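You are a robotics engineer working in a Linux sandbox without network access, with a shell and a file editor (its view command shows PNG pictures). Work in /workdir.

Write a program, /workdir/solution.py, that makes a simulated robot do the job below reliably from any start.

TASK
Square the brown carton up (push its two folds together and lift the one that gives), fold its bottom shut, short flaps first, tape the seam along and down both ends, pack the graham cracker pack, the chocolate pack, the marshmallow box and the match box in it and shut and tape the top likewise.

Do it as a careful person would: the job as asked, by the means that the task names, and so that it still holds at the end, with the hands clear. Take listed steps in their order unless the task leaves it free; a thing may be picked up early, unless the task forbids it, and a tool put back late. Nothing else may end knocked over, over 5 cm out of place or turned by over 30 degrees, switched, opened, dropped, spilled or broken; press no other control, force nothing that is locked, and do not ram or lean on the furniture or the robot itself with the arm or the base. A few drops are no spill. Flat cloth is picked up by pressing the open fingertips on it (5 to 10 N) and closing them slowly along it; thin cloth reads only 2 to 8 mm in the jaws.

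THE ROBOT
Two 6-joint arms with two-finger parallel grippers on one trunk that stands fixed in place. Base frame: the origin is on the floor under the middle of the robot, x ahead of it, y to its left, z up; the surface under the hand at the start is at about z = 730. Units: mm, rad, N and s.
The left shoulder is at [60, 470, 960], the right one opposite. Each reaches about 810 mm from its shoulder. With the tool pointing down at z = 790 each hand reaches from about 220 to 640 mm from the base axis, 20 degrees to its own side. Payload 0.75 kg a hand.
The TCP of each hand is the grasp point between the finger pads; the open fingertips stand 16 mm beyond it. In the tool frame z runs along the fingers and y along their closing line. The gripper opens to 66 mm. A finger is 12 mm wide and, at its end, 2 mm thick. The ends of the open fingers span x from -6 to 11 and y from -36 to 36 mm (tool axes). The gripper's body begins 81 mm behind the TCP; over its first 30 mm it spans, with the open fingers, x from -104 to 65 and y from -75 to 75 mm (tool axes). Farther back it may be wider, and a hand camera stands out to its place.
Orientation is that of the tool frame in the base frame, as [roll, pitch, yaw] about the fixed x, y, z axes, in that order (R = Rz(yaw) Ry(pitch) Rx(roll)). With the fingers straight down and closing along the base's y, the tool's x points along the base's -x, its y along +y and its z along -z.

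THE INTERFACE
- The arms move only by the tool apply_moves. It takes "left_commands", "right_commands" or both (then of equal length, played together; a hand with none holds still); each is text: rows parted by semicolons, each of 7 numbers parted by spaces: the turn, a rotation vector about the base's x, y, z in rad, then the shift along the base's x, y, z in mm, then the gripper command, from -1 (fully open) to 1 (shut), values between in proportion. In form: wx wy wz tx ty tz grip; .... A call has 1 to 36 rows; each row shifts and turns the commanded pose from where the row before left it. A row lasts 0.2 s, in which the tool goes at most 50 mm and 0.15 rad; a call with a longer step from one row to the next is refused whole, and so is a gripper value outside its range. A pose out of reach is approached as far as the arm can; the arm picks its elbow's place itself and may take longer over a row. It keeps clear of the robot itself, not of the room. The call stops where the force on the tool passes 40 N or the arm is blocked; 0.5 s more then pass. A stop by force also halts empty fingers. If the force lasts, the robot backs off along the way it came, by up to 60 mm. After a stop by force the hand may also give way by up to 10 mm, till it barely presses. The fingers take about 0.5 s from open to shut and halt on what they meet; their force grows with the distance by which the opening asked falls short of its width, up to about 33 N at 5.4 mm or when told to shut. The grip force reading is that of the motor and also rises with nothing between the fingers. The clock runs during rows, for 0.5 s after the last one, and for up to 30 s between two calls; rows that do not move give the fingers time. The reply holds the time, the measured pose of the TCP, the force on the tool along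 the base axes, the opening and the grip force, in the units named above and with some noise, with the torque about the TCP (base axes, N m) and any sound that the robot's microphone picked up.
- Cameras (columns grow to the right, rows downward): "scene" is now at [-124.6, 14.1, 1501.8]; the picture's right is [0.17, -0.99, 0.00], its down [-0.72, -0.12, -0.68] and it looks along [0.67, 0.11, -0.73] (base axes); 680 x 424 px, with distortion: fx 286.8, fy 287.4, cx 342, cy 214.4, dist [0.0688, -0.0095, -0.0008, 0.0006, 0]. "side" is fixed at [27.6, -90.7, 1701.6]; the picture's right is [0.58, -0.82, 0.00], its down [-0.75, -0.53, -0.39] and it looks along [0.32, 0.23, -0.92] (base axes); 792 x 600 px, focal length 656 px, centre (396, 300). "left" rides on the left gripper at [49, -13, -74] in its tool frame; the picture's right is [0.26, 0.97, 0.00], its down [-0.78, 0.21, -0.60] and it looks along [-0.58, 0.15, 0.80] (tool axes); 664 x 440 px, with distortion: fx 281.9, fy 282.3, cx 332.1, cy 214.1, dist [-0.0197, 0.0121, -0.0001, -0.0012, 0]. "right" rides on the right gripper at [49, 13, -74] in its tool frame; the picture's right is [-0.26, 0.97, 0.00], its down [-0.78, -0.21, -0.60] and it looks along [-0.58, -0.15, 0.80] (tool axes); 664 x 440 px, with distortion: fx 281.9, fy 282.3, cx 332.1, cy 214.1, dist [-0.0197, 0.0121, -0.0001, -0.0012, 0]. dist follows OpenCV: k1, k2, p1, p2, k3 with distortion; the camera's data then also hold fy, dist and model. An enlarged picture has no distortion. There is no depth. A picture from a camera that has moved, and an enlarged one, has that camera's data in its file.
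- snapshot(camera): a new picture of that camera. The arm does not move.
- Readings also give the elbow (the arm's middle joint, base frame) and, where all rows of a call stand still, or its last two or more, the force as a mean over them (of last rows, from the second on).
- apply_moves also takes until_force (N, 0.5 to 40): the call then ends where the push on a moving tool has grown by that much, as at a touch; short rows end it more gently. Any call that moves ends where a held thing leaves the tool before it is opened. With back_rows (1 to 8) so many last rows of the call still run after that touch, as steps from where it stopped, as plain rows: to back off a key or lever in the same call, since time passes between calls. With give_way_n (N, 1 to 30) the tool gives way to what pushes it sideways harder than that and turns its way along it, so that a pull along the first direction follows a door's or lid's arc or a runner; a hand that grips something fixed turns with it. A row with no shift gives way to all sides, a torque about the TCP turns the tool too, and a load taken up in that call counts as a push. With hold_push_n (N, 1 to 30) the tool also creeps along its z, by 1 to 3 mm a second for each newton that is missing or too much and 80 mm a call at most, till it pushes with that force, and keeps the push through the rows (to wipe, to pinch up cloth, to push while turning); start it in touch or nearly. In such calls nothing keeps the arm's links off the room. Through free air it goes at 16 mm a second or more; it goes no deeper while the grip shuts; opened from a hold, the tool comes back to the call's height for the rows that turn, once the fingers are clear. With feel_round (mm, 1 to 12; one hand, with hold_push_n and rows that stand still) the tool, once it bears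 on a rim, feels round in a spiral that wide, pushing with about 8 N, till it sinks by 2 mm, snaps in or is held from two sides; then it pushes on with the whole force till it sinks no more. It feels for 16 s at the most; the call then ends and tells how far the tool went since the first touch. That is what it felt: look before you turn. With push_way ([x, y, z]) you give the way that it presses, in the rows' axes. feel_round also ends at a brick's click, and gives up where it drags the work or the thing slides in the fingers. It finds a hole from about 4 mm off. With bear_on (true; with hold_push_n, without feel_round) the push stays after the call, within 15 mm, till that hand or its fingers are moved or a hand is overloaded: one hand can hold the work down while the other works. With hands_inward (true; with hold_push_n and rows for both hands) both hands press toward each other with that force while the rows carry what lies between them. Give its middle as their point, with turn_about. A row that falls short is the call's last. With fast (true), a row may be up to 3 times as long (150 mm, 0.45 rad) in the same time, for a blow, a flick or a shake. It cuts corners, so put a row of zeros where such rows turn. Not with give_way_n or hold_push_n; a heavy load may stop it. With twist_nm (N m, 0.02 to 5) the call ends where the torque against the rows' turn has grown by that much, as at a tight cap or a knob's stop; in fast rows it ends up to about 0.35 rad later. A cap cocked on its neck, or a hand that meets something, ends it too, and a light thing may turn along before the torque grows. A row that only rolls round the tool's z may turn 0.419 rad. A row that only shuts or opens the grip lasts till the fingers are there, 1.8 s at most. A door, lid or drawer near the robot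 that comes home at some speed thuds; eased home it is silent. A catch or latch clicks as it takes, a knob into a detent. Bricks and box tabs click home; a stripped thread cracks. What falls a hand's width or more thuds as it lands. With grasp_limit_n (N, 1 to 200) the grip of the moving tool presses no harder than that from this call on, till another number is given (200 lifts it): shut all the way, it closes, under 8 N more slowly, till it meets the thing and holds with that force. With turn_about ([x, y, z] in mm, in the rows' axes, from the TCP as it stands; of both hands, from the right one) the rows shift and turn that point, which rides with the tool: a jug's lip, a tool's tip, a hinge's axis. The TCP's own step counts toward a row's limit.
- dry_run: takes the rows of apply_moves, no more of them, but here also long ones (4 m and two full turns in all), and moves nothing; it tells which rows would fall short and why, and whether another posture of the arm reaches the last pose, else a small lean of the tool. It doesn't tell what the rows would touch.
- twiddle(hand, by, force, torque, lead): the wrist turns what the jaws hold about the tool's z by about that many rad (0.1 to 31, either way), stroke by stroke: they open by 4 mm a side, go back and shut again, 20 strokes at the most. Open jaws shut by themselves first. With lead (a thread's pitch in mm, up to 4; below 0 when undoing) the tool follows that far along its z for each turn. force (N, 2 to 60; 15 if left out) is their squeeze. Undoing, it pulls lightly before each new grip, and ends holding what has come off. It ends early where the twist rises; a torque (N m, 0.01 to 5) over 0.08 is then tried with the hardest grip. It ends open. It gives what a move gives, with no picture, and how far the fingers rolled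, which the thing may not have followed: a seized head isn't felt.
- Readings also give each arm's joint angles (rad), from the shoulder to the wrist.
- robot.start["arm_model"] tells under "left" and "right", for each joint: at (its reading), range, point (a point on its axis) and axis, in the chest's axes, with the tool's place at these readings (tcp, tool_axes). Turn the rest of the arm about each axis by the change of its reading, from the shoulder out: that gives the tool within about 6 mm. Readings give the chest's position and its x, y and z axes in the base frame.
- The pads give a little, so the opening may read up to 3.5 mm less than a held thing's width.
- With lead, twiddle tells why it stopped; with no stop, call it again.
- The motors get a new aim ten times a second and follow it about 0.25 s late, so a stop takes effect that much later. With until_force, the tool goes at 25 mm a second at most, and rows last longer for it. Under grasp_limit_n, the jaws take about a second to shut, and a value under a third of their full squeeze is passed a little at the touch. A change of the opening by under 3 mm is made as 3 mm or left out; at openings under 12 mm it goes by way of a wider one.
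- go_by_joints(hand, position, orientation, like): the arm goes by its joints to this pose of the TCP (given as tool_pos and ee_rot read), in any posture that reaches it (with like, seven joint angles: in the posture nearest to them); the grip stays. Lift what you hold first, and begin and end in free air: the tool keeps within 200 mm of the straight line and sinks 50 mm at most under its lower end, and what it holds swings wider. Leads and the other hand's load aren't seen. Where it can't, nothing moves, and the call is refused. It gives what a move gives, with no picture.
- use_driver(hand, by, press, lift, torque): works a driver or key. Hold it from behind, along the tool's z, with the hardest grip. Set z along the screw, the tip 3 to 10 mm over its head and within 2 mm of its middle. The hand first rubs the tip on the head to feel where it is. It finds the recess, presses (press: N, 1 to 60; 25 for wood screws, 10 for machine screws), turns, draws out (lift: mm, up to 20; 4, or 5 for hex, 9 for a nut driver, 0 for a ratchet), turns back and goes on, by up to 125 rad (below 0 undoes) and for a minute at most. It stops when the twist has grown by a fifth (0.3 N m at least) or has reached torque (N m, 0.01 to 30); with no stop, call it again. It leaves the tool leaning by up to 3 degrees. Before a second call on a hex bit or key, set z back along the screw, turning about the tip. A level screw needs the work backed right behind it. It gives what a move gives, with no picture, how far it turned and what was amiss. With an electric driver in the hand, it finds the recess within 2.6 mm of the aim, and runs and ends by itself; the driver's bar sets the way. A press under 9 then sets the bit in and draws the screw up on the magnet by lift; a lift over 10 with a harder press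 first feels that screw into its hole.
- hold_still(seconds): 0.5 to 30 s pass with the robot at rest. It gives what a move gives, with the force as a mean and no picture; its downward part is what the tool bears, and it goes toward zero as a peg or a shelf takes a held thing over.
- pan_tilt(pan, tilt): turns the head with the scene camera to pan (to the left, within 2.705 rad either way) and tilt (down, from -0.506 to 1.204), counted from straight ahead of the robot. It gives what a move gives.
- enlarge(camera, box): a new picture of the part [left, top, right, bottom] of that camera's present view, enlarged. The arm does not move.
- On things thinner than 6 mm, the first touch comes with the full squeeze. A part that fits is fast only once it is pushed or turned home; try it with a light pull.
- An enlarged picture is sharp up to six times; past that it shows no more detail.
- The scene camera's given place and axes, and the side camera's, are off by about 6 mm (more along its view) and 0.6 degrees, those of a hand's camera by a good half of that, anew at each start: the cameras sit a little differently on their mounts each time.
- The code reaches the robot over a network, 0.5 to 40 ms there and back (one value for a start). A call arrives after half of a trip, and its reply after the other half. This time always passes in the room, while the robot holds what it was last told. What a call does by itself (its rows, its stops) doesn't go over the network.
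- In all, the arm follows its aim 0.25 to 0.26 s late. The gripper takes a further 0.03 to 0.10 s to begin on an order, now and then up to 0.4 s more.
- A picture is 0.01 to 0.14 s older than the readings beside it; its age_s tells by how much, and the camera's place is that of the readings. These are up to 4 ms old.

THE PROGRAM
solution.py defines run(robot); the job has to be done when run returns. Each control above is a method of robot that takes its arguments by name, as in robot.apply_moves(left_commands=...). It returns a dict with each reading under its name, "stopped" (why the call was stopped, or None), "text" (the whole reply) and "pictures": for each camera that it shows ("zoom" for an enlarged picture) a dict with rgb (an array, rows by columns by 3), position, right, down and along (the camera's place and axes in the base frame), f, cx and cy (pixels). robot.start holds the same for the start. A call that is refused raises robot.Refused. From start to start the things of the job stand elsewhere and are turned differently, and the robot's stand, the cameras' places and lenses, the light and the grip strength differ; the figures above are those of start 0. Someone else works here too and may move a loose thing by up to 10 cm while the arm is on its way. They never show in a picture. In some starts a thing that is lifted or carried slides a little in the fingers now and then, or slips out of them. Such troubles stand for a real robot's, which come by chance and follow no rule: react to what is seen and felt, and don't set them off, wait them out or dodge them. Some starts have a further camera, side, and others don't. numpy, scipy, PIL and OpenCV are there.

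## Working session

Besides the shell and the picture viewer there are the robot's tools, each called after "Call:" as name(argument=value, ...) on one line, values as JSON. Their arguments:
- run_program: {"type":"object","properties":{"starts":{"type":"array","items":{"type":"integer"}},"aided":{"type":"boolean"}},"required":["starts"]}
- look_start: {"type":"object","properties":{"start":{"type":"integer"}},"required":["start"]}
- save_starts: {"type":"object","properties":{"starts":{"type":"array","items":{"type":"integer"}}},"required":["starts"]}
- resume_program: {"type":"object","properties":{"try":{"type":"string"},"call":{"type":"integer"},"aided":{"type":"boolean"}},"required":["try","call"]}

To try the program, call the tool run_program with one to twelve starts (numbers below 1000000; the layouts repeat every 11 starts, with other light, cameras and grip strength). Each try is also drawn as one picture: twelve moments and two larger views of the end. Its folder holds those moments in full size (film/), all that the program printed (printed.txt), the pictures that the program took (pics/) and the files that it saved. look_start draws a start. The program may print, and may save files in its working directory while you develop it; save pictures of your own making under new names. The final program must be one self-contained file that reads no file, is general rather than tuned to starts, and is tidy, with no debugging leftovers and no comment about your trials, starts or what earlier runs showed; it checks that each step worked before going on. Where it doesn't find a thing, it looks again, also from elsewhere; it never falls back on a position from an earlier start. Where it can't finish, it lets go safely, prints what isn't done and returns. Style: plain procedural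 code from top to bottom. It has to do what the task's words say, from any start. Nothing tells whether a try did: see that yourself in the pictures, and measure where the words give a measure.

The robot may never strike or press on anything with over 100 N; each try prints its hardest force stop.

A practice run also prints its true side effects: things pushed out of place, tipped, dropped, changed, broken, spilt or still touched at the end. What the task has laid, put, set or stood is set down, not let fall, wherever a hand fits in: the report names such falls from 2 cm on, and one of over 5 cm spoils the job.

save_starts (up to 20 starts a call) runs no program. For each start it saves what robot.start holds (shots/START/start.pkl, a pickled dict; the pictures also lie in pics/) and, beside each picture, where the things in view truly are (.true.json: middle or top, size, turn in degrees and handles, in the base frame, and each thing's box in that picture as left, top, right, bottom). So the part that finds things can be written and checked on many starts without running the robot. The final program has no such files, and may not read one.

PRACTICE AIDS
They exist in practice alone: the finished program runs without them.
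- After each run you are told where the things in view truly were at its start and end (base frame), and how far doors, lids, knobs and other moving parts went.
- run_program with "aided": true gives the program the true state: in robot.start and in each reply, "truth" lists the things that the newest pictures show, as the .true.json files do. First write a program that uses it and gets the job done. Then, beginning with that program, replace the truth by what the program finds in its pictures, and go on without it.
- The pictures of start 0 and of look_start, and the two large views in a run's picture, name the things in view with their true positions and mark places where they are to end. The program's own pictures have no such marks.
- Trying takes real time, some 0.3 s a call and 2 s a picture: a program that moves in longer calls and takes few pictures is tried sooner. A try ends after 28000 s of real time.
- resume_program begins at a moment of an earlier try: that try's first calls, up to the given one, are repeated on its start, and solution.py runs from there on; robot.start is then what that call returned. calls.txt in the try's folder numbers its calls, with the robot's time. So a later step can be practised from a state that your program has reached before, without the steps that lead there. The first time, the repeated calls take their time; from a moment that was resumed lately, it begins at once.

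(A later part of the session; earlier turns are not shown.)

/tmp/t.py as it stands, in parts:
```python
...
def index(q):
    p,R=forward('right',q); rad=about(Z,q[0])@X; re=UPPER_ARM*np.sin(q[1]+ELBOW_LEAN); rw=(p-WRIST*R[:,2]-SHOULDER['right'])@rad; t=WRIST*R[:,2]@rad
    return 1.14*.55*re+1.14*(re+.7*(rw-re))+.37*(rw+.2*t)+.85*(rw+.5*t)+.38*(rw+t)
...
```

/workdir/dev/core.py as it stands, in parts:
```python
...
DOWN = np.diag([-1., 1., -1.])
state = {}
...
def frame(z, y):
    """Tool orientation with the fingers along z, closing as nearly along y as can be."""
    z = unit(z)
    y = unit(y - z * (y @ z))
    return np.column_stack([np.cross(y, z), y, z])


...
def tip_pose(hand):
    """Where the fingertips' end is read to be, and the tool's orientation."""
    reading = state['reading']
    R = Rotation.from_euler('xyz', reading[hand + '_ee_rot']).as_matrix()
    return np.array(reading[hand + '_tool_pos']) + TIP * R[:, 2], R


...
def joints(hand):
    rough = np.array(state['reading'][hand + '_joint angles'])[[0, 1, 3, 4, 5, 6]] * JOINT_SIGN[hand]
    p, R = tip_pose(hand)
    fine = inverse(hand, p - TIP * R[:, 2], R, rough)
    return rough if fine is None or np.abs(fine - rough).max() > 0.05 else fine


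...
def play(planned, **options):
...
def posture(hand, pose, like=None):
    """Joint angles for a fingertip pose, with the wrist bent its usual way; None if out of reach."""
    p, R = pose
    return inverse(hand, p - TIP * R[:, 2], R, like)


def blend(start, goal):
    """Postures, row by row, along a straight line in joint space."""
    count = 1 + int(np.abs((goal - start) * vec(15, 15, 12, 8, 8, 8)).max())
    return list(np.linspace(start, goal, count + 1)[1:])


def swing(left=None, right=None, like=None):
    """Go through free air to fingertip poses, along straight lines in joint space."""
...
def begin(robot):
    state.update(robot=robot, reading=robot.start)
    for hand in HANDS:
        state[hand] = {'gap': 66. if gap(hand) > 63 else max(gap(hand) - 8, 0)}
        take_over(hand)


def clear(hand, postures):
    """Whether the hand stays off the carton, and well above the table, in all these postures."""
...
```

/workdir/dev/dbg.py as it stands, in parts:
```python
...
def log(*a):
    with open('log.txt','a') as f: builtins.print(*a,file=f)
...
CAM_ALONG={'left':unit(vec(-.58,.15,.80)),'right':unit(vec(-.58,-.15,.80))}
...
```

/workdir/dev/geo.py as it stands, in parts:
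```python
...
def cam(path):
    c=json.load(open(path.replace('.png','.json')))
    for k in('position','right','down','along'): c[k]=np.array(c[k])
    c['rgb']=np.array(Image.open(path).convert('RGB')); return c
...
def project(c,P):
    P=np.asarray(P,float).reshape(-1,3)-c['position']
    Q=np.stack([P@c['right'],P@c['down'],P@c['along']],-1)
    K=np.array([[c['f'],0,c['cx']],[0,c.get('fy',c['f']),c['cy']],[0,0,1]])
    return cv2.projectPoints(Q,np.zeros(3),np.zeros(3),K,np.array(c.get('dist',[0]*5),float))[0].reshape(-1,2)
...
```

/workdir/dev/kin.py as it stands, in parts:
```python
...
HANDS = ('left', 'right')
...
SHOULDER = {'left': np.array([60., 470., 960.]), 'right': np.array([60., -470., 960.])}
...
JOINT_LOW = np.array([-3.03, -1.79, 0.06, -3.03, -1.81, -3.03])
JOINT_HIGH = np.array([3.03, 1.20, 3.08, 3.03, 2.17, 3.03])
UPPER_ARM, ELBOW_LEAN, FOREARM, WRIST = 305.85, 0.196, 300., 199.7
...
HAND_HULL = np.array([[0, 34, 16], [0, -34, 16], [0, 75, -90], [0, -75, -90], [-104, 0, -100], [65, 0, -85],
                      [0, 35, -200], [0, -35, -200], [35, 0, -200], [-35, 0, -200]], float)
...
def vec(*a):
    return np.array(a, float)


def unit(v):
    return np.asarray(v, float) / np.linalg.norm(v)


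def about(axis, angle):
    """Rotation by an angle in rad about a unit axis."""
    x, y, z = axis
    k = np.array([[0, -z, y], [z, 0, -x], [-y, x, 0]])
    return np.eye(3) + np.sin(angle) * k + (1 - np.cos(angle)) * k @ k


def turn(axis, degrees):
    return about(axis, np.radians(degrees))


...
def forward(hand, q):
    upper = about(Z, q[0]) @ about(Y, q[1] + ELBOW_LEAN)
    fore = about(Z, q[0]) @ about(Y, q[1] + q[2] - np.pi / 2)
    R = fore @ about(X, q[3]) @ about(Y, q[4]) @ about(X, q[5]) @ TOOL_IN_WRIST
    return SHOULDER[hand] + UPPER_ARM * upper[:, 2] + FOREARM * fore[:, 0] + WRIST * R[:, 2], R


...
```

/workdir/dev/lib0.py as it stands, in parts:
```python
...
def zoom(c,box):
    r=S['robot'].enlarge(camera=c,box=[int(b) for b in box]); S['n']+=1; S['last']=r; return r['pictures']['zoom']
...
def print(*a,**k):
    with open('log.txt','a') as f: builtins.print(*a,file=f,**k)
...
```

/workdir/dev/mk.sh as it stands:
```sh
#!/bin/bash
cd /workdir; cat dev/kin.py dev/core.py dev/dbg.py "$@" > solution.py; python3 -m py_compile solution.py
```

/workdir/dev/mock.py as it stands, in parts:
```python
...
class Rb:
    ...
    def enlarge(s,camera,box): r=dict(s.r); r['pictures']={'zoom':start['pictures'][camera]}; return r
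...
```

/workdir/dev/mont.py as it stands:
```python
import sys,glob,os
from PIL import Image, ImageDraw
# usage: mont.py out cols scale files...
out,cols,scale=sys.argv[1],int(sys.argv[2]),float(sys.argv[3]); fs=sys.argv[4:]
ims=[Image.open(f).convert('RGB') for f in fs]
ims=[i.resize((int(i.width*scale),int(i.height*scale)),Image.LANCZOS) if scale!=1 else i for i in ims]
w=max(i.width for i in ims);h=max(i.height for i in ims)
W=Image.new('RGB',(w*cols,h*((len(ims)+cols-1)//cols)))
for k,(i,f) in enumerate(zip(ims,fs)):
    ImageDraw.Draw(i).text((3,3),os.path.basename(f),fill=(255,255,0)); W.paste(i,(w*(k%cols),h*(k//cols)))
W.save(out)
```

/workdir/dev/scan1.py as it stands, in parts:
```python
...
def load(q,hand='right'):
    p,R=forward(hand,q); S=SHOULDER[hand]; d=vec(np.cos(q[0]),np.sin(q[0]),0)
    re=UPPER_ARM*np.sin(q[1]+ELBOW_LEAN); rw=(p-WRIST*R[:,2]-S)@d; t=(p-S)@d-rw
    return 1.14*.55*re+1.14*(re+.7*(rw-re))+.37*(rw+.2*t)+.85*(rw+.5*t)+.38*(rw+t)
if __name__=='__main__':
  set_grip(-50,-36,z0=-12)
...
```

```bash
cd /workdir; cat >> dev/dbg.py <<'E'
def bye():
    try: state['robot'].pan_tilt(pan=2.6,tilt=-0.4)
    except Exception as e: log('bye',e)
E
cat > dev/e37.py <<'E'
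def run(robot):
    begin(robot); rng=np.random.default_rng(1); D=[]
    for h in HANDS:
        sg=1 if h=='left' else -1; n=0
        other=HANDS[h=='left']; swing(**{other:(vec(260,-sg*520,1050),DOWN)})
        while n<34:
            p=vec(rng.uniform(280,560),sg*rng.uniform(-150,330),rng.uniform(860,1020))
            T=vec(rng.uniform(330,520),rng.uniform(-100,200),735)
            way=unit(T-p-80*Z); R=frame(way,Y)@turn(Z,rng.uniform(0,360))@frame(CAM_ALONG[h],Y).T
            q=posture(h,(p,R),None if rng.random()<.8 else vec(0,0,0,0,-1,0))
            if q is None or np.minimum(q-JOINT_LOW,JOINT_HIGH-q).min()<.1 or not clear(h,blend(state[h]['q'],q)): continue
            if min((forward(h,k)[0]+HAND_HULL@forward(h,k)[1].T)[:,2].min() for k in blend(state[h]['q'],q))<810: continue
            if max((forward(h,k)[0]+HAND_HULL@forward(h,k)[1].T)[:,0].max() for k in blend(state[h]['q'],q))>610: continue
            if not play({h:blend(state[h]['q'],q)}): continue
            r=robot.enlarge(camera=h,box=[0,0,664,440]); n+=1
            c={k:v for k,v in r['pictures']['zoom'].items() if k!='rgb'}
            D.append((h,joints(h),state[h]['way'].copy(),tip_pose(h),c,r.get('truth',[])))
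    pickle.dump(D,open('cal.pkl','wb')); swing(left=(vec(260,520,1100),DOWN),right=(vec(260,-520,1100),DOWN)); bye()
E
dev/mk.sh dev/e37.py; python3 -W ignore dev/mock.py 0 2>&1 | tail -3
```

```text
mock ok 88 calls 399.4 s
```

Call:
run_program(starts=[0,5,8], aided=true)

```text
start 0: the program ran to its end; ended at 410 s after 159 calls; force stops 0; side effects: none; picture: runs/081_start0/film.png
truly, at the start (base frame, mm): brown carton middle [384.0, -29.0, 732.0], turned -94.0 degrees; graham cracker pack middle [295.0, 337.0, 750.0], turned -72.0 degrees; brown carton inside top [340.0, -26.0, 813.0], turned -94.0 degrees; chocolate pack middle [383.0, 172.0, 743.0], turned -79.0 degrees; marshmallow box middle [476.0, 308.0, 751.0], turned -150.0 degrees; match box middle [539.0, 140.0, 743.0], turned 140.0 degrees; brown carton back wall middle [373.0, -188.0, 741.0], turned to 178.0 degrees (shut 90.0, open 0.0); brown carton back top flap middle [464.0, -195.0, 741.0], turned to 0.0 degrees (shut 90.0, open 0.0); brown carton left wall middle [386.0, 6.0, 738.0], turned to 2.0 degrees (shut 90.0, open 0.0); brown carton front top flap middle [475.0, -35.0, 732.0], turned to 0.0 degrees (shut 90.0, open 0.0); brown carton left top flap middle [474.0, 0.0, 738.0], turned to 0.0 degrees (shut 90.0, open 0.0); brown carton back bottom flap middle [282.0, -182.0, 741.0], turned to 0.0 degrees (shut 90.0, open 0.0); brown carton front bottom flap middle [293.0, -23.0, 732.0], turned to 0.0 degrees (shut 90.0, open 0.0); brown carton left bottom flap middle [299.0, 12.0, 738.0], turned to 0.0 degrees (shut 90.0, open 0.0); leaflet middle [728.0, -8.0, 863.0], turned -90.0 degrees; red tape gun middle [476.0, -451.0, 759.0], turned 14.0 degrees
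truly, at the end (base frame, mm): brown carton middle [384.0, -29.0, 732.0], turned -94.0 degrees; graham cracker pack middle [295.0, 337.0, 750.0], turned -72.0 degrees; brown carton inside top [340.0, -26.0, 813.0], turned -94.0 degrees; chocolate pack middle [383.0, 172.0, 743.0], turned -79.0 degrees; marshmallow box middle [476.0, 308.0, 751.0], turned -150.0 degrees; match box middle [539.0, 140.0, 743.0], turned 140.0 degrees; red tape gun middle [476.0, -451.0, 759.0], turned 14.0 degrees
truly, parts that move: brown carton back wall turns from 90 (shut) to 0 (open) degrees: 178 at the start, 178 to 178 on the way, 178 at the end; brown carton back top flap turns from 90 (shut) to 0 (open) degrees: 0 at the start, 0 to 0 on the way, 0 at the end; brown carton left wall turns from 90 (shut) to 0 (open) degrees: 2 at the start, 2 to 2 on the way, 2 at the end; brown carton front top flap turns from 90 (shut) to 0 (open) degrees: 0 at the start, 0 to 0 on the way, 0 at the end; brown carton left top flap turns from 90 (shut) to 0 (open) degrees: 0 at the start, 0 to 0 on the way, 0 at the end; brown carton back bottom flap turns from 90 (shut) to 0 (open) degrees: 0 at the start, 0 to 0 on the way, 0 at the end; brown carton front bottom flap turns from 90 (shut) to 0 (open) degrees: 0 at the start, 0 to 0 on the way, 0 at the end; brown carton left bottom flap turns from 90 (shut) to 0 (open) degrees: 0 at the start, 0 to 0 on the way, 0 at the end

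start 5: the program ran to its end; ended at 410 s after 159 calls; force stops 0; side effects: none; picture: runs/081_start5/film.png
truly, at the start (base frame, mm): brown carton middle [420.0, 32.0, 732.0], turned -80.0 degrees; graham cracker pack middle [233.0, 279.0, 750.0], turned -79.0 degrees; brown carton inside top [376.0, 24.0, 813.0], turned -80.0 degrees; chocolate pack middle [334.0, 307.0, 743.0], turned -88.0 degrees; marshmallow box middle [490.0, 386.0, 751.0], turned -136.0 degrees; match box middle [454.0, 224.0, 743.0], turned 7.0 degrees; brown carton front bottom flap middle [330.0, 15.0, 732.0], turned to 0.0 degrees (shut 90.0, open 0.0); brown carton left bottom flap middle [328.0, 51.0, 738.0], turned to 0.0 degrees (shut 90.0, open 0.0); brown carton back bottom flap middle [359.0, -142.0, 741.0], turned to 0.0 degrees (shut 90.0, open 0.0); brown carton left wall middle [414.0, 66.0, 738.0], turned to 2.0 degrees (shut 90.0, open 0.0); brown carton back wall middle [449.0, -125.0, 741.0], turned to 178.0 degrees (shut 90.0, open 0.0); brown carton left top flap middle [500.0, 82.0, 738.0], turned to 0.0 degrees (shut 90.0, open 0.0); brown carton front top flap middle [510.0, 49.0, 732.0], turned to 0.0 degrees (shut 90.0, open 0.0); brown carton back top flap middle [539.0, -109.0, 741.0], turned to 0.0 degrees (shut 90.0, open 0.0)
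truly, at the end (base frame, mm): brown carton middle [420.0, 32.0, 732.0], turned -80.0 degrees; graham cracker pack middle [233.0, 279.0, 750.0], turned -79.0 degrees; brown carton inside top [376.0, 24.0, 813.0], turned -80.0 degrees; chocolate pack middle [334.0, 307.0, 743.0], turned -88.0 degrees; marshmallow box middle [490.0, 386.0, 751.0], turned -136.0 degrees; match box middle [454.0, 224.0, 743.0], turned 7.0 degrees; red tape gun middle [438.0, -366.0, 759.0], turned 33.0 degrees
truly, parts that move: brown carton front bottom flap turns from 90 (shut) to 0 (open) degrees: 0 at the start, 0 to 0 on the way, 0 at the end; brown carton left bottom flap turns from 90 (shut) to 0 (open) degrees: 0 at the start, 0 to 0 on the way, 0 at the end; brown carton back bottom flap turns from 90 (shut) to 0 (open) degrees: 0 at the start, 0 to 0 on the way, 0 at the end; brown carton left wall turns from 90 (shut) to 0 (open) degrees: 2 at the start, 2 to 2 on the way, 2 at the end; brown carton back wall turns from 90 (shut) to 0 (open) degrees: 178 at the start, 178 to 178 on the way, 178 at the end; brown carton left top flap turns from 90 (shut) to 0 (open) degrees: 0 at the start, 0 to 0 on the way, 0 at the end; brown carton front top flap turns from 90 (shut) to 0 (open) degrees: 0 at the start, 0 to 0 on the way, 0 at the end; brown carton back top flap turns from 90 (shut) to 0 (open) degrees: 0 at the start, 0 to 0 on the way, 0 at the end

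start 8: the program ran to its end; ended at 412 s after 159 calls; force stops 0; side effects: none; picture: runs/081_start8/film.png
truly, at the start (base frame, mm): brown carton middle [370.0, 19.0, 732.0], turned -68.0 degrees; graham cracker pack middle [284.0, 259.0, 750.0], turned -86.0 degrees; brown carton inside top [329.0, 2.0, 813.0], turned -68.0 degrees; chocolate pack middle [372.0, 323.0, 743.0], turned -87.0 degrees; marshmallow box middle [504.0, 303.0, 751.0], turned -97.0 degrees; match box middle [601.0, 321.0, 743.0], turned -47.0 degrees; brown carton left bottom flap middle [276.0, 18.0, 738.0], turned to 0.0 degrees (shut 90.0, open 0.0); brown carton front bottom flap middle [286.0, -16.0, 732.0], turned to 0.0 degrees (shut 90.0, open 0.0); brown carton left top flap middle [438.0, 85.0, 738.0], turned to 0.0 degrees (shut 90.0, open 0.0); brown carton left wall middle [357.0, 51.0, 738.0], turned to 2.0 degrees (shut 90.0, open 0.0); brown carton back bottom flap middle [347.0, -164.0, 741.0], turned to 0.0 degrees (shut 90.0, open 0.0); brown carton back wall middle [431.0, -129.0, 741.0], turned to 178.0 degrees (shut 90.0, open 0.0); brown carton front top flap middle [455.0, 54.0, 732.0], turned to 0.0 degrees (shut 90.0, open 0.0); brown carton back top flap middle [516.0, -94.0, 741.0], turned to 0.0 degrees (shut 90.0, open 0.0)
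truly, at the end (base frame, mm): brown carton middle [370.0, 19.0, 732.0], turned -68.0 degrees; graham cracker pack middle [284.0, 259.0, 750.0], turned -86.0 degrees; brown carton inside top [329.0, 2.0, 813.0], turned -68.0 degrees; chocolate pack middle [372.0, 323.0, 743.0], turned -87.0 degrees; marshmallow box middle [504.0, 303.0, 751.0], turned -97.0 degrees; match box middle [601.0, 321.0, 743.0], turned -47.0 degrees; red tape gun middle [414.0, -388.0, 759.0], turned -8.0 degrees
truly, parts that move: brown carton left bottom flap turns from 90 (shut) to 0 (open) degrees: 0 at the start, 0 to 0 on the way, 0 at the end; brown carton front bottom flap turns from 90 (shut) to 0 (open) degrees: 0 at the start, 0 to 0 on the way, 0 at the end; brown carton left top flap turns from 90 (shut) to 0 (open) degrees: 0 at the start, 0 to 0 on the way, 0 at the end; brown carton left wall turns from 90 (shut) to 0 (open) degrees: 2 at the start, 2 to 2 on the way, 2 at the end; brown carton back bottom flap turns from 90 (shut) to 0 (open) degrees: 0 at the start, 0 to 0 on the way, 0 at the end; brown carton back wall turns from 90 (shut) to 0 (open) degrees: 178 at the start, 178 to 178 on the way, 178 at the end; brown carton front top flap turns from 90 (shut) to 0 (open) degrees: 0 at the start, 0 to 0 on the way, 0 at the end; brown carton back top flap turns from 90 (shut) to 0 (open) degrees: 0 at the start, 0 to 0 on the way, 0 at the end
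```

```bash
cd /workdir; python3 - <<'E'
import pickle
D=pickle.load(open('runs/081_start0/cal.pkl','rb')); print(len(D)); h,q,way,tp,c,T=D[3]; print(c); 
for t in T[:3]: print(t)
print([len(d[5]) for d in D])
E
ls runs/081_start0/pics | head -12
```

```text
68
{'position': array([ 305.7,   74.5, 1103.9]), 'right': array([-0.0077, -0.9955, -0.0942]), 'down': array([-0.9215,  0.0437, -0.3857]), 'along': array([ 0.3881,  0.0838, -0.9178]), 'f': 280.5, 'cx': 330.6, 'cy': 214.2, 'age_s': 0.022}
{'name': 'brown carton', 'centre': [384.0, -29.0, 732.0], 'size': [230.0, 101.0, 4.0], 'yaw': -94.0, 'tilt': 0, 'foot_top_z': [730.0, 733.0]}
{'name': 'graham cracker pack', 'centre': [295.0, 337.0, 750.0], 'size': [125.0, 55.0, 40.0], 'yaw': -72.0, 'tilt': 0, 'foot_top_z': [730.0, 770.0]}
{'name': 'brown carton inside', 'top': [340.0, -26.0, 813.0], 'size': [218.0, 148.0], 'yaw': -94.0}
[13, 16, 16, 16, 12, 16, 15, 16, 16, 12, 16, 16, 13, 16, 14, 11, 12, 16, 13, 16, 14, 16, 16, 16, 11, 13, 16, 12, 16, 15, 16, 12, 11, 16, 16, 16, 15, 16, 15, 15, 16, 16, 16, 14, 14, 16, 15, 16, 16, 15, 16, 15, 15, 15, 15, 15, 16, 16, 16, 16, 16, 16, 16, 16, 16, 14, 16, 15]
000_left.json
000_left.png
000_right.json
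000_right.png
000_scene.json
000_scene.png
000_side.json
000_side.png
007_zoom.json
007_zoom.png
009_zoom.json
009_zoom.png
```

```bash
cd /workdir; python3 dev/mont.py pics/m.png 4 0.6 $(for s in 0 5 8; do ls runs/081_start$s/pics/*zoom.png | sed -n '3p;12p;40p;55p'; done)
```

```text
(no output)
```

View /workdir/pics/m.png

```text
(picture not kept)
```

```bash
cd /workdir; python3 dev/mont.py pics/m2.png 4 0.6 $(for s in 0 1 2 3 4 5 6 7 8 9 10; do ls shots/$s/pics/000_scene.png; done); python3 - <<'E'
import json,os
for s in range(11):
    c=json.load(open(f'/workdir/shots/{s}/pics/000_scene.json')); print(s,c['position'],c['along'],c['f'],c.get('width'),c.get('dist'),os.path.exists(f'/workdir/shots/{s}/pics/000_side.json'))
E
```

```text
0 [-124.6, 14.1, 1501.8] [0.6716, 0.1148, -0.7319] 286.8 None [0.0688, -0.0095, -0.0008, 0.0006, 0] True
1 [-135.2, 36.8, 1497.5] [0.571, 0.2922, -0.7672] 315.5 None [0.0688, -0.0095, -0.0008, 0.0006, 0] True
2 [-130.0, 26.9, 1498.8] [0.6173, 0.2154, -0.7567] 271.2 None [0.0688, -0.0095, -0.0008, 0.0006, 0] True
3 [-131.9, -4.9, 1490.7] [0.5704, -0.0373, -0.8205] 299.3 None [0.0688, -0.0095, -0.0008, 0.0006, 0] True
4 [-140.7, 37.6, 1491.7] [0.5066, 0.2873, -0.8129] 299.6 None [0.0688, -0.0095, -0.0008, 0.0006, 0] True
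5 [-122.6, 15.0, 1505.3] [0.6996, 0.1244, -0.7036] 277.1 None [0.0688, -0.0095, -0.0008, 0.0006, 0] True
6 [-125.4, 17.9, 1501.7] [0.6641, 0.1463, -0.7332] 318.6 None [0.0688, -0.0095, -0.0008, 0.0006, 0] True
7 [-121.5, 7.0, 1505.5] [0.7102, 0.0584, -0.7015] 291.9 None [0.0688, -0.0095, -0.0008, 0.0006, 0] True
8 [-126.8, 16.1, 1499.2] [0.6445, 0.1289, -0.7537] 294.9 None [0.0688, -0.0095, -0.0008, 0.0006, 0] True
9 [-140.5, 23.0, 1485.4] [0.4823, 0.167, -0.8599] 285.8 None [0.0688, -0.0095, -0.0008, 0.0006, 0] True
10 [-121.3, 14.4, 1502.6] [0.6934, 0.1166, -0.7111] 304.6 None [0.0688, -0.0095, -0.0008, 0.0006, 0] True
```

View /workdir/pics/m2.png

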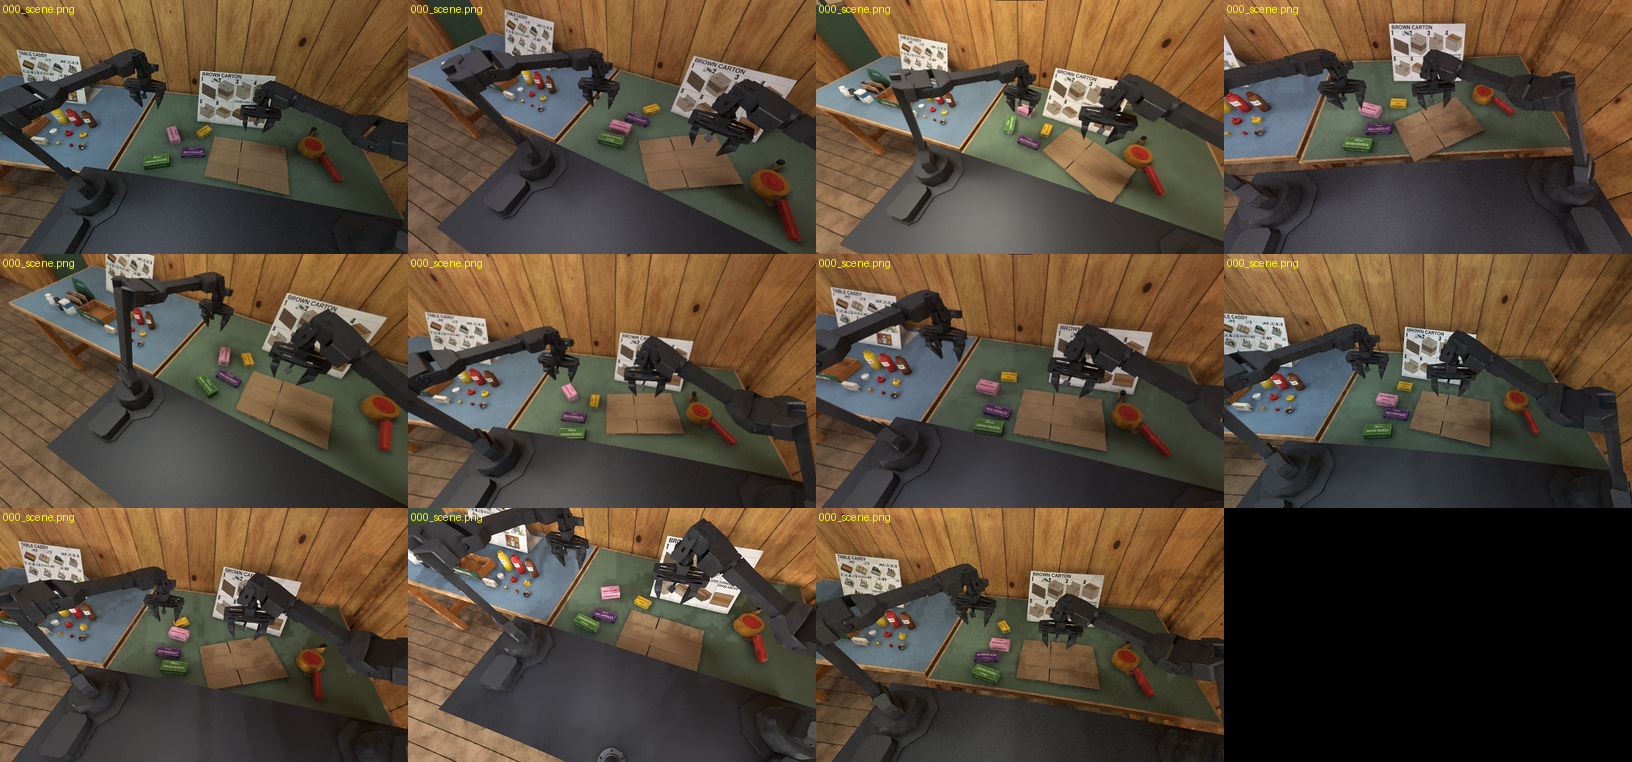

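```bash
cd /workdir; cat > dev/col.py <<'E'
import sys,glob,json; sys.path.insert(0,'dev')
from geo import *
np.set_printoptions(precision=0,suppress=True,linewidth=200)
def rz(a): a=np.radians(a); return np.array([[np.cos(a),-np.sin(a),0],[np.sin(a),np.cos(a),0],[0,0,1]])
S={}
for s in range(11):
  T={}
  for f in glob.glob(f'shots/{s}/pics/*.true.json'):
    for t in json.load(open(f))['things']: T[t['name']]=t
  for cn in ('scene','side'):
    c=cam(f'shots/{s}/pics/000_{cn}.png'); hsv=cv2.cvtColor(c['rgb'].astype(np.float32)/255,cv2.COLOR_RGB2HSV)
    def samp(name,ctr,yaw,a,b):
        P=np.array(ctr)+np.array([[x,y,0] for x in np.linspace(-a,a,15) for y in np.linspace(-b,b,9)])@rz(yaw).T
        uv=np.round(project(c,P)).astype(int); ok=(uv[:,0]>=0)&(uv[:,1]>=0)&(uv[:,0]<hsv.shape[1])&(uv[:,1]<hsv.shape[0]); v=hsv[uv[ok,1],uv[ok,0]]
        v=v[v[:,2]>.2]
        if len(v)>40: S.setdefault((name,cn),[]).append(np.median(np.c_[(v[:,0]+30)%360-30,v[:,1:]*100],0))
    for n,t in T.items():
        if 'size' in t and 'centre' in t and n[:5] not in('brown','red t','leafl'): samp(n[:6],np.array(t['centre'])+[0,0,t['size'][2]/2],t['yaw'],t['size'][0]/2-8,t['size'][1]/2-8)
    t=T['brown carton']; samp('card',t['centre'],t['yaw'],90,60); samp('table',[640,-520,730],0,30,30); samp('table2',[330,430,730],0,20,20)
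    if 'red tape gun' in T:
        t=T['red tape gun']; samp('red',t['centre']+rz(t['yaw'])@[-94,-18,15],t['yaw'],45,6); samp('roll',t['centre']+rz(t['yaw'])@[34.5,52,25],t['yaw'],12,4)
for k,v in sorted(S.items()): v=np.array(v); print(k,len(v),'H',np.percentile(v[:,0],[0,50,100]),'S',np.percentile(v[:,1],[0,50,100]),'V',np.percentile(v[:,2],[0,50,100]))
E
python3 dev/col.py
```

```text
('card', 'scene') 11 H [27. 30. 34.] S [37. 46. 49.] V [44. 51. 65.]
('card', 'side') 11 H [27. 31. 34.] S [40. 43. 50.] V [44. 51. 68.]
('chocol', 'scene') 11 H [281. 296. 307.] S [29. 36. 43.] V [30. 33. 42.]
('chocol', 'side') 11 H [ 34. 282. 294.] S [19. 40. 51.] V [28. 33. 40.]
('graham', 'scene') 11 H [ 84.  88. 100.] S [38. 47. 58.] V [35. 39. 61.]
('graham', 'side') 11 H [ 72.  93. 104.] S [33. 43. 63.] V [34. 40. 62.]
('marshm', 'scene') 11 H [-23. -14.  -6.] S [28. 33. 36.] V [62. 72. 89.]
('marshm', 'side') 11 H [-18. -14.  -3.] S [26. 33. 34.] V [ 58.  76. 100.]
('match ', 'scene') 11 H [40. 42. 45.] S [74. 78. 82.] V [58. 67. 90.]
('match ', 'side') 11 H [30. 43. 45.] S [ 9. 78. 82.] V [24. 74. 94.]
('red', 'scene') 4 H [3. 5. 7.] S [64. 74. 82.] V [36. 38. 46.]
('red', 'side') 2 H [4. 4. 4.] S [65. 73. 80.] V [40. 47. 55.]
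('roll', 'scene') 4 H [23. 29. 31.] S [79. 81. 82.] V [33. 43. 51.]
('roll', 'side') 3 H [27. 29. 29.] S [75. 82. 84.] V [39. 49. 53.]
('table', 'scene') 8 H [ 31.  72. 102.] S [13. 25. 79.] V [22. 27. 43.]
('table', 'side') 9 H [29. 38. 90.] S [22. 41. 78.] V [22. 30. 42.]
('table2', 'scene') 11 H [ 81.  93. 137.] S [15. 21. 24.] V [33. 36. 59.]
('table2', 'side') 9 H [ 78.  93. 115.] S [14. 18. 26.] V [28. 35. 43.]
```

```bash
cd /workdir; cat > dev/cal1.py <<'E'
import sys,glob,json,pickle,cv2
exec(open('dev/kin.py').read())
from PIL import Image
from scipy.optimize import least_squares
np.set_printoptions(precision=1,suppress=True,linewidth=200)
def masks(rgb):
    H,S,V=cv2.split(cv2.cvtColor(cv2.GaussianBlur(rgb,(0,0),0.8).astype(np.float32)/255,cv2.COLOR_RGB2HSV))
    return dict(card=(H>18)&(H<50)&(S>.25)&(S<.66)&(V>.22),table=(H>=58)&(H<170)&(S>.1)&(S<.4)&(V>.2),
      match=(H>33)&(H<56)&(S>.55)&(V>.3),marsh=((H>320)|(H<5))&(S>.18)&(S<.55)&(V>.35),choco=(H>250)&(H<320)&(S>.25)&(V>.12))
def rim(a,b):
    k=np.ones((5,5),np.uint8); a=cv2.morphologyEx(a.astype(np.uint8),cv2.MORPH_OPEN,k); b=cv2.morphologyEx(b.astype(np.uint8),cv2.MORPH_OPEN,k)
    e=a&~cv2.erode(a,np.ones((3,3),np.uint8))&cv2.dilate(b,k); v,u=np.nonzero(e); return np.c_[u,v].astype(float)
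def hulldist(P2,pts):
    h=cv2.convexHull(P2.astype(np.float32),returnPoints=False)[:,0]; a=P2[h]; d=np.roll(a,-1,0)-a; n=np.c_[d[:,1],-d[:,0]]/np.linalg.norm(d,axis=1)[:,None]
    return (pts@n.T-(a*n).sum(1)).max(1)
def corners(t):
    K=turn(Z,t['yaw']); c=np.array(t['centre'])
    if t['name']=='brown carton':
        c[2]=730; return c+np.array([[x,y,z] for x,z in((-115,0),(-115,7),(115,0),(275,5.6),(275,12.6),(45,12.6)) for y in(-130.5,130.5)])@K.T
    return c+np.array([[x,y,z] for x in(-.5,.5) for y in(-.5,.5) for z in(-.5,.5)])*t['size']@K.T
out=[]
for run in sys.argv[1:]:
    D=pickle.load(open(run+'/cal.pkl','rb')); F=sorted(glob.glob(run+'/pics/*zoom.png')); T={t['name'][:5]:t for d in D for t in d[5] if 'size' in t and 'centre' in t}
    for (h,q,way,(tp,R),c,_),f in zip(D,F):
        rgb=np.array(Image.open(f).convert('RGB')); M=masks(rgb); A=np.column_stack([c['right'],c['down'],c['along']])
        obs=[(corners(T[n]),rim(M[m],M['table'])[::2]) for n,m in(('brown','card'),('match','match'),('marsh','marsh'),('choco','choco'))]
        def res(v,obs,prior=True):
            Rv=Rotation.from_rotvec(np.radians(v[3:])).as_matrix(); Aw=Rv@A; pw=tp+v[:3]+Rv@(c['position']-tp); r=[]
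            for P,pts in obs:
                Q=(P-pw)@Aw
                if len(pts)==0: continue
                r.append(hulldist(Q[:,:2]/np.maximum(Q[:,2:],20)*c['f']+[c['cx'],c['cy']],pts)+.5)
            return np.concatenate(r+[v/vec(10,10,10,5,5,5)]*prior)
        v=np.zeros(6); use=obs
        for gate,fs in((45,8),(20,3),(6,1),(3,.7)):
            use=[(P,pts[np.abs(res(v,[(P,pts)],False))<gate]) for P,pts in obs if len(pts)]
            s=least_squares(res,v,args=(use,),loss='cauchy',f_scale=fs); v=s.x
        n=len(s.fun); cov=np.linalg.inv(s.jac.T@s.jac)*16
        out.append(dict(run=run,h=h,q=q,way=way,tp=tp,R=R,v=v,cov=cov,n=n,rms=np.sqrt(np.mean(s.fun**2))))
pickle.dump(out,open('/tmp/cal.pkl','wb'))
for o in out[::7]: print(o['run'][-2:],o['h'][0],o['q'],o['v'],np.sqrt(np.diag(o['cov'])),o['n'],round(o['rms'],2))
E
time python3 -W ignore dev/cal1.py runs/081_start0 runs/081_start5 runs/081_start8
```

```text
t0 l [-0.3  0.   2.6  0.3 -0.4  1.8] [ -4.3 -15.   -5.3  -0.1   1.3  -1.4] [1.6 1.3 2.5 0.3 0.5 0.4] 368 0.91
t0 l [-0.9  1.   0.6 -0.1  1.9 -0.3] [ -3.    3.5 -15.5   3.7  -6.2   1.5] [2.3 1.  2.1 0.3 0.9 0.2] 462 0.81
t0 l [-0.2  0.4  2.3 -1.5  1.3  0.4] [-13.2  -8.2 -10.6   1.8   2.5  -2.2] [2.7 1.3 2.6 0.3 0.7 0.3] 409 0.84
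t0 l [-0.9  0.2  1.5 -2.7 -0.8  0. ] [-7.8 -6.4 -6.5  0.3 -4.   0.6] [11.3  3.6  1.4  0.7  2.2  0.3] 465 1.16
t0 l [-0.4  0.7  1.6 -1.5  1.2 -0.2] [-11.9  -4.2 -11.4   2.8   2.   -2.3] [2.5 0.6 1.  0.1 0.6 0.3] 584 1.22
t0 r [ 0.7  0.3  2.2 -0.1 -0.6 -2.6] [-0.6  5.9  9.9  1.4 -0.3  0.5] [2.7 2.2 1.6 0.4 0.5 0.4] 429 0.62
t0 r [0.5 0.2 2.3 2.2 0.8 0.7] [ 3.7  0.5 -0.7 -0.6  1.4  0.2] [4.5 3.2 2.3 0.4 0.8 0.5] 408 0.91
t0 r [ 0.9 -0.   2.3 -0.6  0.5 -1. ] [-0.9 -0.4 -1.1  3.4  0.3  0.3] [2.2 6.4 1.3 0.5 0.7 0.3] 372 0.92
t0 r [ 0.3  0.6  0.9  0.2  2.  -1.2] [ -2.8   4.6 -10.7   1.1  -1.5  -0.6] [3.5 5.6 3.4 0.5 0.7 0.3] 408 0.7
t0 r [ 0.1  0.3  1.7  0.6  0.8 -2.7] [ 3.1 -0.  -3.2  0.7 -1.1 -0.7] [ 6.1 11.   5.   0.8  0.7  0.9] 245 0.6
t5 l [-1.   0.7  1.1  0.2  1.5  0.7] [ 3.7  3.3  4.7  1.7 -0.5 -2.2] [2.6 0.9 1.4 0.2 0.7 0.1] 507 0.87
t5 l [-0.9 -0.1  2.1  0.4  0.9  1.5] [-7.5  0.4 -0.3  2.3 -3.5 -2. ] [6.8 3.1 2.3 0.7 1.3 0.3] 531 1.31
t5 l [-0.8  0.2  2.1  0.3  1.   0.7] [-2.3  4.7 -0.7  0.5 -2.5 -3. ] [4.8 2.5 2.8 0.9 1.6 0.4] 222 0.71
t5 l [-0.5  0.3  1.7 -1.2  1.1 -1. ] [-8.  -8.2 -0.7  2.2 -2.3 -1.4] [8.2 5.2 3.8 0.9 1.5 0.5] 375 1.11
t5 l [-1.   0.5  1.2  0.4  1.1  1.8] [-11.6  -8.9   1.9   3.3  -4.5  -2.1] [5.7 2.9 1.7 0.5 1.2 0.2] 521 1.23
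t5 r [ 0.2  0.4  1.8  0.7  1.5 -1.1] [-3.1  0.3 -7.2 -1.3  1.5  4.1] [ 4.6 10.2  4.6  0.7  1.1  0.3] 332 0.71
t5 r [ 1.3  0.8  1.  -0.3  0.9  2. ] [13.2 -6.7 -9.9 -4.8 -4.1  0.8] [1.5 0.6 2.6 0.2 0.8 0.1] 619 0.91
t5 r [ 1.2  0.9  0.8 -0.8  1.  -1.8] [-2.4  0.6 -5.2 -4.5 -4.2 -1.4] [5.9 1.3 1.2 0.3 1.4 0.3] 512 1.13
t5 r [ 0.   0.8  1.3  1.2  1.9 -0. ] [-30.3  31.  -14.1  -1.5  -3.8   3.9] [6.9 2.4 2.1 0.7 1.6 0.4] 350 1.23
t5 r [ 1.5  0.9  1.1 -1.3  1.5 -1.6] [ 1.8  2.2 -3.5 -1.7 -5.7 -0.7] [5.3 3.3 9.1 0.9 2.1 0.2] 433 0.81
t8 l [ 0.2  0.1  2.4 -1.3  1.4 -0.2] [ 0.1 -4.   2.6 -0.4  3.  -0.2] [2.4 1.5 3.  0.3 0.4 0.3] 357 1.0
t8 l [-1.4  0.7  1.2 -2.1 -1.2 -1.2] [  8.7 -11.3   3.5  -2.6   2.    0.6] [1.7 1.7 0.9 0.3 0.4 0.2] 461 0.96
t8 l [ 0.   0.4  1.9 -1.4  1.4 -0.6] [-3.9 -2.3  0.9 -0.3  2.2 -1.1] [3.1 1.4 2.5 0.3 0.7 0.3] 376 0.95
t8 l [-0.2  0.5  1.4 -0.5  1.6  1.2] [-1.5 -0.7 -1.6  1.7  1.5  2.4] [2.2 1.1 1.8 0.3 0.6 0.4] 304 0.64
t8 l [ 0.2 -0.1  2.5 -1.5  1.3 -0.6] [-0.7 -4.4  1.  -1.2  2.4 -0.7] [5.8 1.9 4.7 0.5 1.  0.4] 352 1.16
t8 r [1.  0.4 1.6 0.2 0.7 1.3] [-0.6 -2.2  1.7 -1.4 -1.7  2.5] [2.8 1.5 1.8 0.2 0.6 0.2] 441 1.21
t8 r [ 0.5 -0.1  1.8  0.2  1.2 -1.4] [ 2.2 -8.  -6.6 -1.1  0.6  2.4] [5.1 4.7 2.6 0.4 0.7 0.6] 363 0.62
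t8 r [0.8 0.8 1.  0.1 0.8 2.5] [-3.  -7.8  3.2 -1.6 -2.4  1. ] [1.4 4.8 1.8 1.  0.3 0.3] 446 0.76
t8 r [ 0.6 -0.1  1.8  0.1  1.5 -0.6] [-0.4 -1.4 -2.7 -1.4 -0.4  1.9] [13.4 14.7  7.5  0.7  1.6  1. ] 296 0.69
t8 r [ 0.2  0.3  1.2  0.1  1.4 -2. ] [-80.9  66.4  18.   -7.8  -7.   -2.3] [13.1  5.2  6.9  1.1  2.   0.6] 252 1.21
real	0m14.029s
user	0m13.413s
sys	0m0.723s
```

```bash
cd /workdir; cat > dev/cal2.py <<'E'
import pickle
exec(open('dev/kin.py').read())
from scipy.optimize import least_squares
np.set_printoptions(precision=2,suppress=True,linewidth=200)
O=[o for o in pickle.load(open('/tmp/cal.pkl','rb')) if np.linalg.norm(o['v'][:3])<32 and o['n']>200]
def chain(h,q):
    S=SHOULDER[h]; up=about(Z,q[0])@about(Y,q[1]+ELBOW_LEAN); fo=about(Z,q[0])@about(Y,q[1]+q[2]-np.pi/2); E=S+UPPER_ARM*up[:,2]; W=E+FOREARM*fo[:,0]
    r3=fo@about(X,q[3]); r4=r3@about(Y,q[4]); p,R=forward(h,q)
    return [(S,Z),(S,up[:,1]),(E,up[:,1]),(W,fo[:,0]),(W,r3[:,1]),(W,r4[:,0])],(S,E,W,p,R)
for o in O:
    J,(S,E,W,p,R)=chain(o['h'],o['q']); tp=p+16*R[:,2]
    o['J']=np.array([np.r_[np.cross(a,tp-c)*np.pi/180,a] for c,a in J]).T
    def tq(m,P,n): return np.array([a@np.cross(P-c,-9.81*m*Z)/1000*(j<n) for j,(c,a) in enumerate(J)])
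    o['tau']=tq(1,(S+E)/2,2)+tq(1,(E+W)/2,3)+tq(1.1,p-115*R[:,2],6); o['tx']=tq(1,W+R[:,0]*10,6)-tq(1,W,6); o['tx'][:3]=0
    o['W']=np.linalg.cholesky(np.linalg.inv(o['cov']+np.diag([.5,.5,.5,.05,.05,.05])**2)).T
    cp=p+R@vec(49,-13 if o['h']=='left' else 13,-74)
    o['M']=np.block([[R,np.array([np.cross(R[:,k],tp-cp)*np.pi/180 for k in range(3)]).T],[np.zeros((3,3)),R]])
keys=sorted({(o['run'],o['h']) for o in O}); print(len(O))
def fit(feat,name,per=None,show=True):
    rows=[];ys=[]; nf=feat(O[0]).shape[1]; npp=per(O[0]).shape[1] if per else 0; m=12+npp; n=nf+m*len(keys)
    for o in O:
        A=np.zeros((6,n)); k=keys.index((o['run'],o['h'])); A[:,:nf]=o['J']@feat(o); A[:,nf+m*k:nf+m*k+6]=o['J']; A[:,nf+m*k+6:nf+m*k+12]=o['M']
        if per: A[:,nf+m*k+12:nf+m*k+m]=o['J']@per(o)
        o['A']=A; rows.append(o['W']@A); ys.append(o['W']@o['v'])
    A=np.vstack(rows); y=np.concatenate(ys); pr=np.r_[np.full(nf,.1),np.tile(np.r_[np.full(6,.5),np.full(3,1/2.5),np.full(3,1/.3),np.full(npp,.5)],len(keys))]
    w=np.ones(len(y))
    for _ in range(12):
        x=np.linalg.solve(A.T@(w[:,None]*A)+np.diag(pr**2),A.T@(w*y)); r=A@x-y; w=np.repeat(1/(1+(r.reshape(-1,6)**2).mean(1)/1.5),6)
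    E=np.array([o['A']@x-o['v'] for o in O]); print('==',name,'median chi',np.median(np.sqrt((r.reshape(-1,6)**2).mean(1))).round(2),'med abs err',np.median(np.abs(E),0)); print(x[:nf].reshape(-1,6) if nf%6==0 else x[:nf])
    if show:
        for k,key in enumerate(keys): v=x[nf+m*k:nf+m*k+m]; print(key[0][-2:],key[1][0],v[:6],v[6:9].round(1),v[9:12],v[12:])
    return x
D=np.diag; sg=lambda o:np.tanh(o['tau']/vec(1,.3,.3,.05,.05,.05))
if __name__=='__main__':
  fit(lambda o:np.zeros((6,6)),'offsets',show=False)
  fit(lambda o:D(o['tau']),'flex',show=False)
  fit(lambda o:np.c_[D(o['tau']),D(sg(o))],'flex+lash',show=False)
  fit(lambda o:np.c_[D(o['tau']),D(sg(o)),D(o['way']),D(o['tx'])],'flex+lash+way+tx')
E
python3 -W ignore dev/cal2.py
```

```text
195
== offsets median chi 1.24 med abs err [2.65 2.56 2.28 0.37 0.49 0.23]
[[0. 0. 0. 0. 0. 0.]]
== flex median chi 1.23 med abs err [2.66 2.58 2.16 0.35 0.49 0.23]
[[ 0.   -0.01  0.02  0.12  0.09  0.  ]]
== flex+lash median chi 1.21 med abs err [2.66 2.52 2.16 0.35 0.5  0.23]
[[ 0.   -0.01  0.02  0.13  0.04  0.  ]
 [ 0.    0.34 -0.45 -0.01  0.02  0.  ]]
== flex+lash+way+tx median chi 1.2 med abs err [2.76 2.45 2.09 0.35 0.51 0.22]
[[ 0.   -0.01 -0.01  0.09  0.03  0.  ]
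 [ 0.    0.3  -0.33  0.    0.03  0.  ]
 [ 0.02 -0.04 -0.02 -0.01 -0.01 -0.02]
 [ 0.    0.    0.   -0.34 -0.27  1.79]]
t0 l [-0.86  0.15  0.02  3.16  0.43 -3.15] [-5.1  1.8  6.4] [ 0.12 -0.17 -0.08] []
t0 r [ 0.77 -0.5   0.43  0.13 -1.39  0.85] [ 3.  -0.8  4.4] [-0.05 -0.41  0.04] []
t5 l [-0.55 -0.21  0.39  1.79  0.09  1.3 ] [ 2.  -1.1 -0.3] [-0.07  0.12  0.04] []
t5 r [ 0.22  0.3  -0.34 -3.66  2.76 -0.64] [-8.4 -1.9  6. ] [-0.02 -0.29 -0.02] []
t8 l [-0.1   0.13 -0.22  0.25  0.85 -3.13] [ 0.5 -0.8  1.7] [-0.43  0.18 -0.06] []
t8 r [ 0.71  0.15 -0.29 -2.2   1.1  -0.65] [-1.8  2.6  1.3] [-0.3  -0.47 -0.05] []
```

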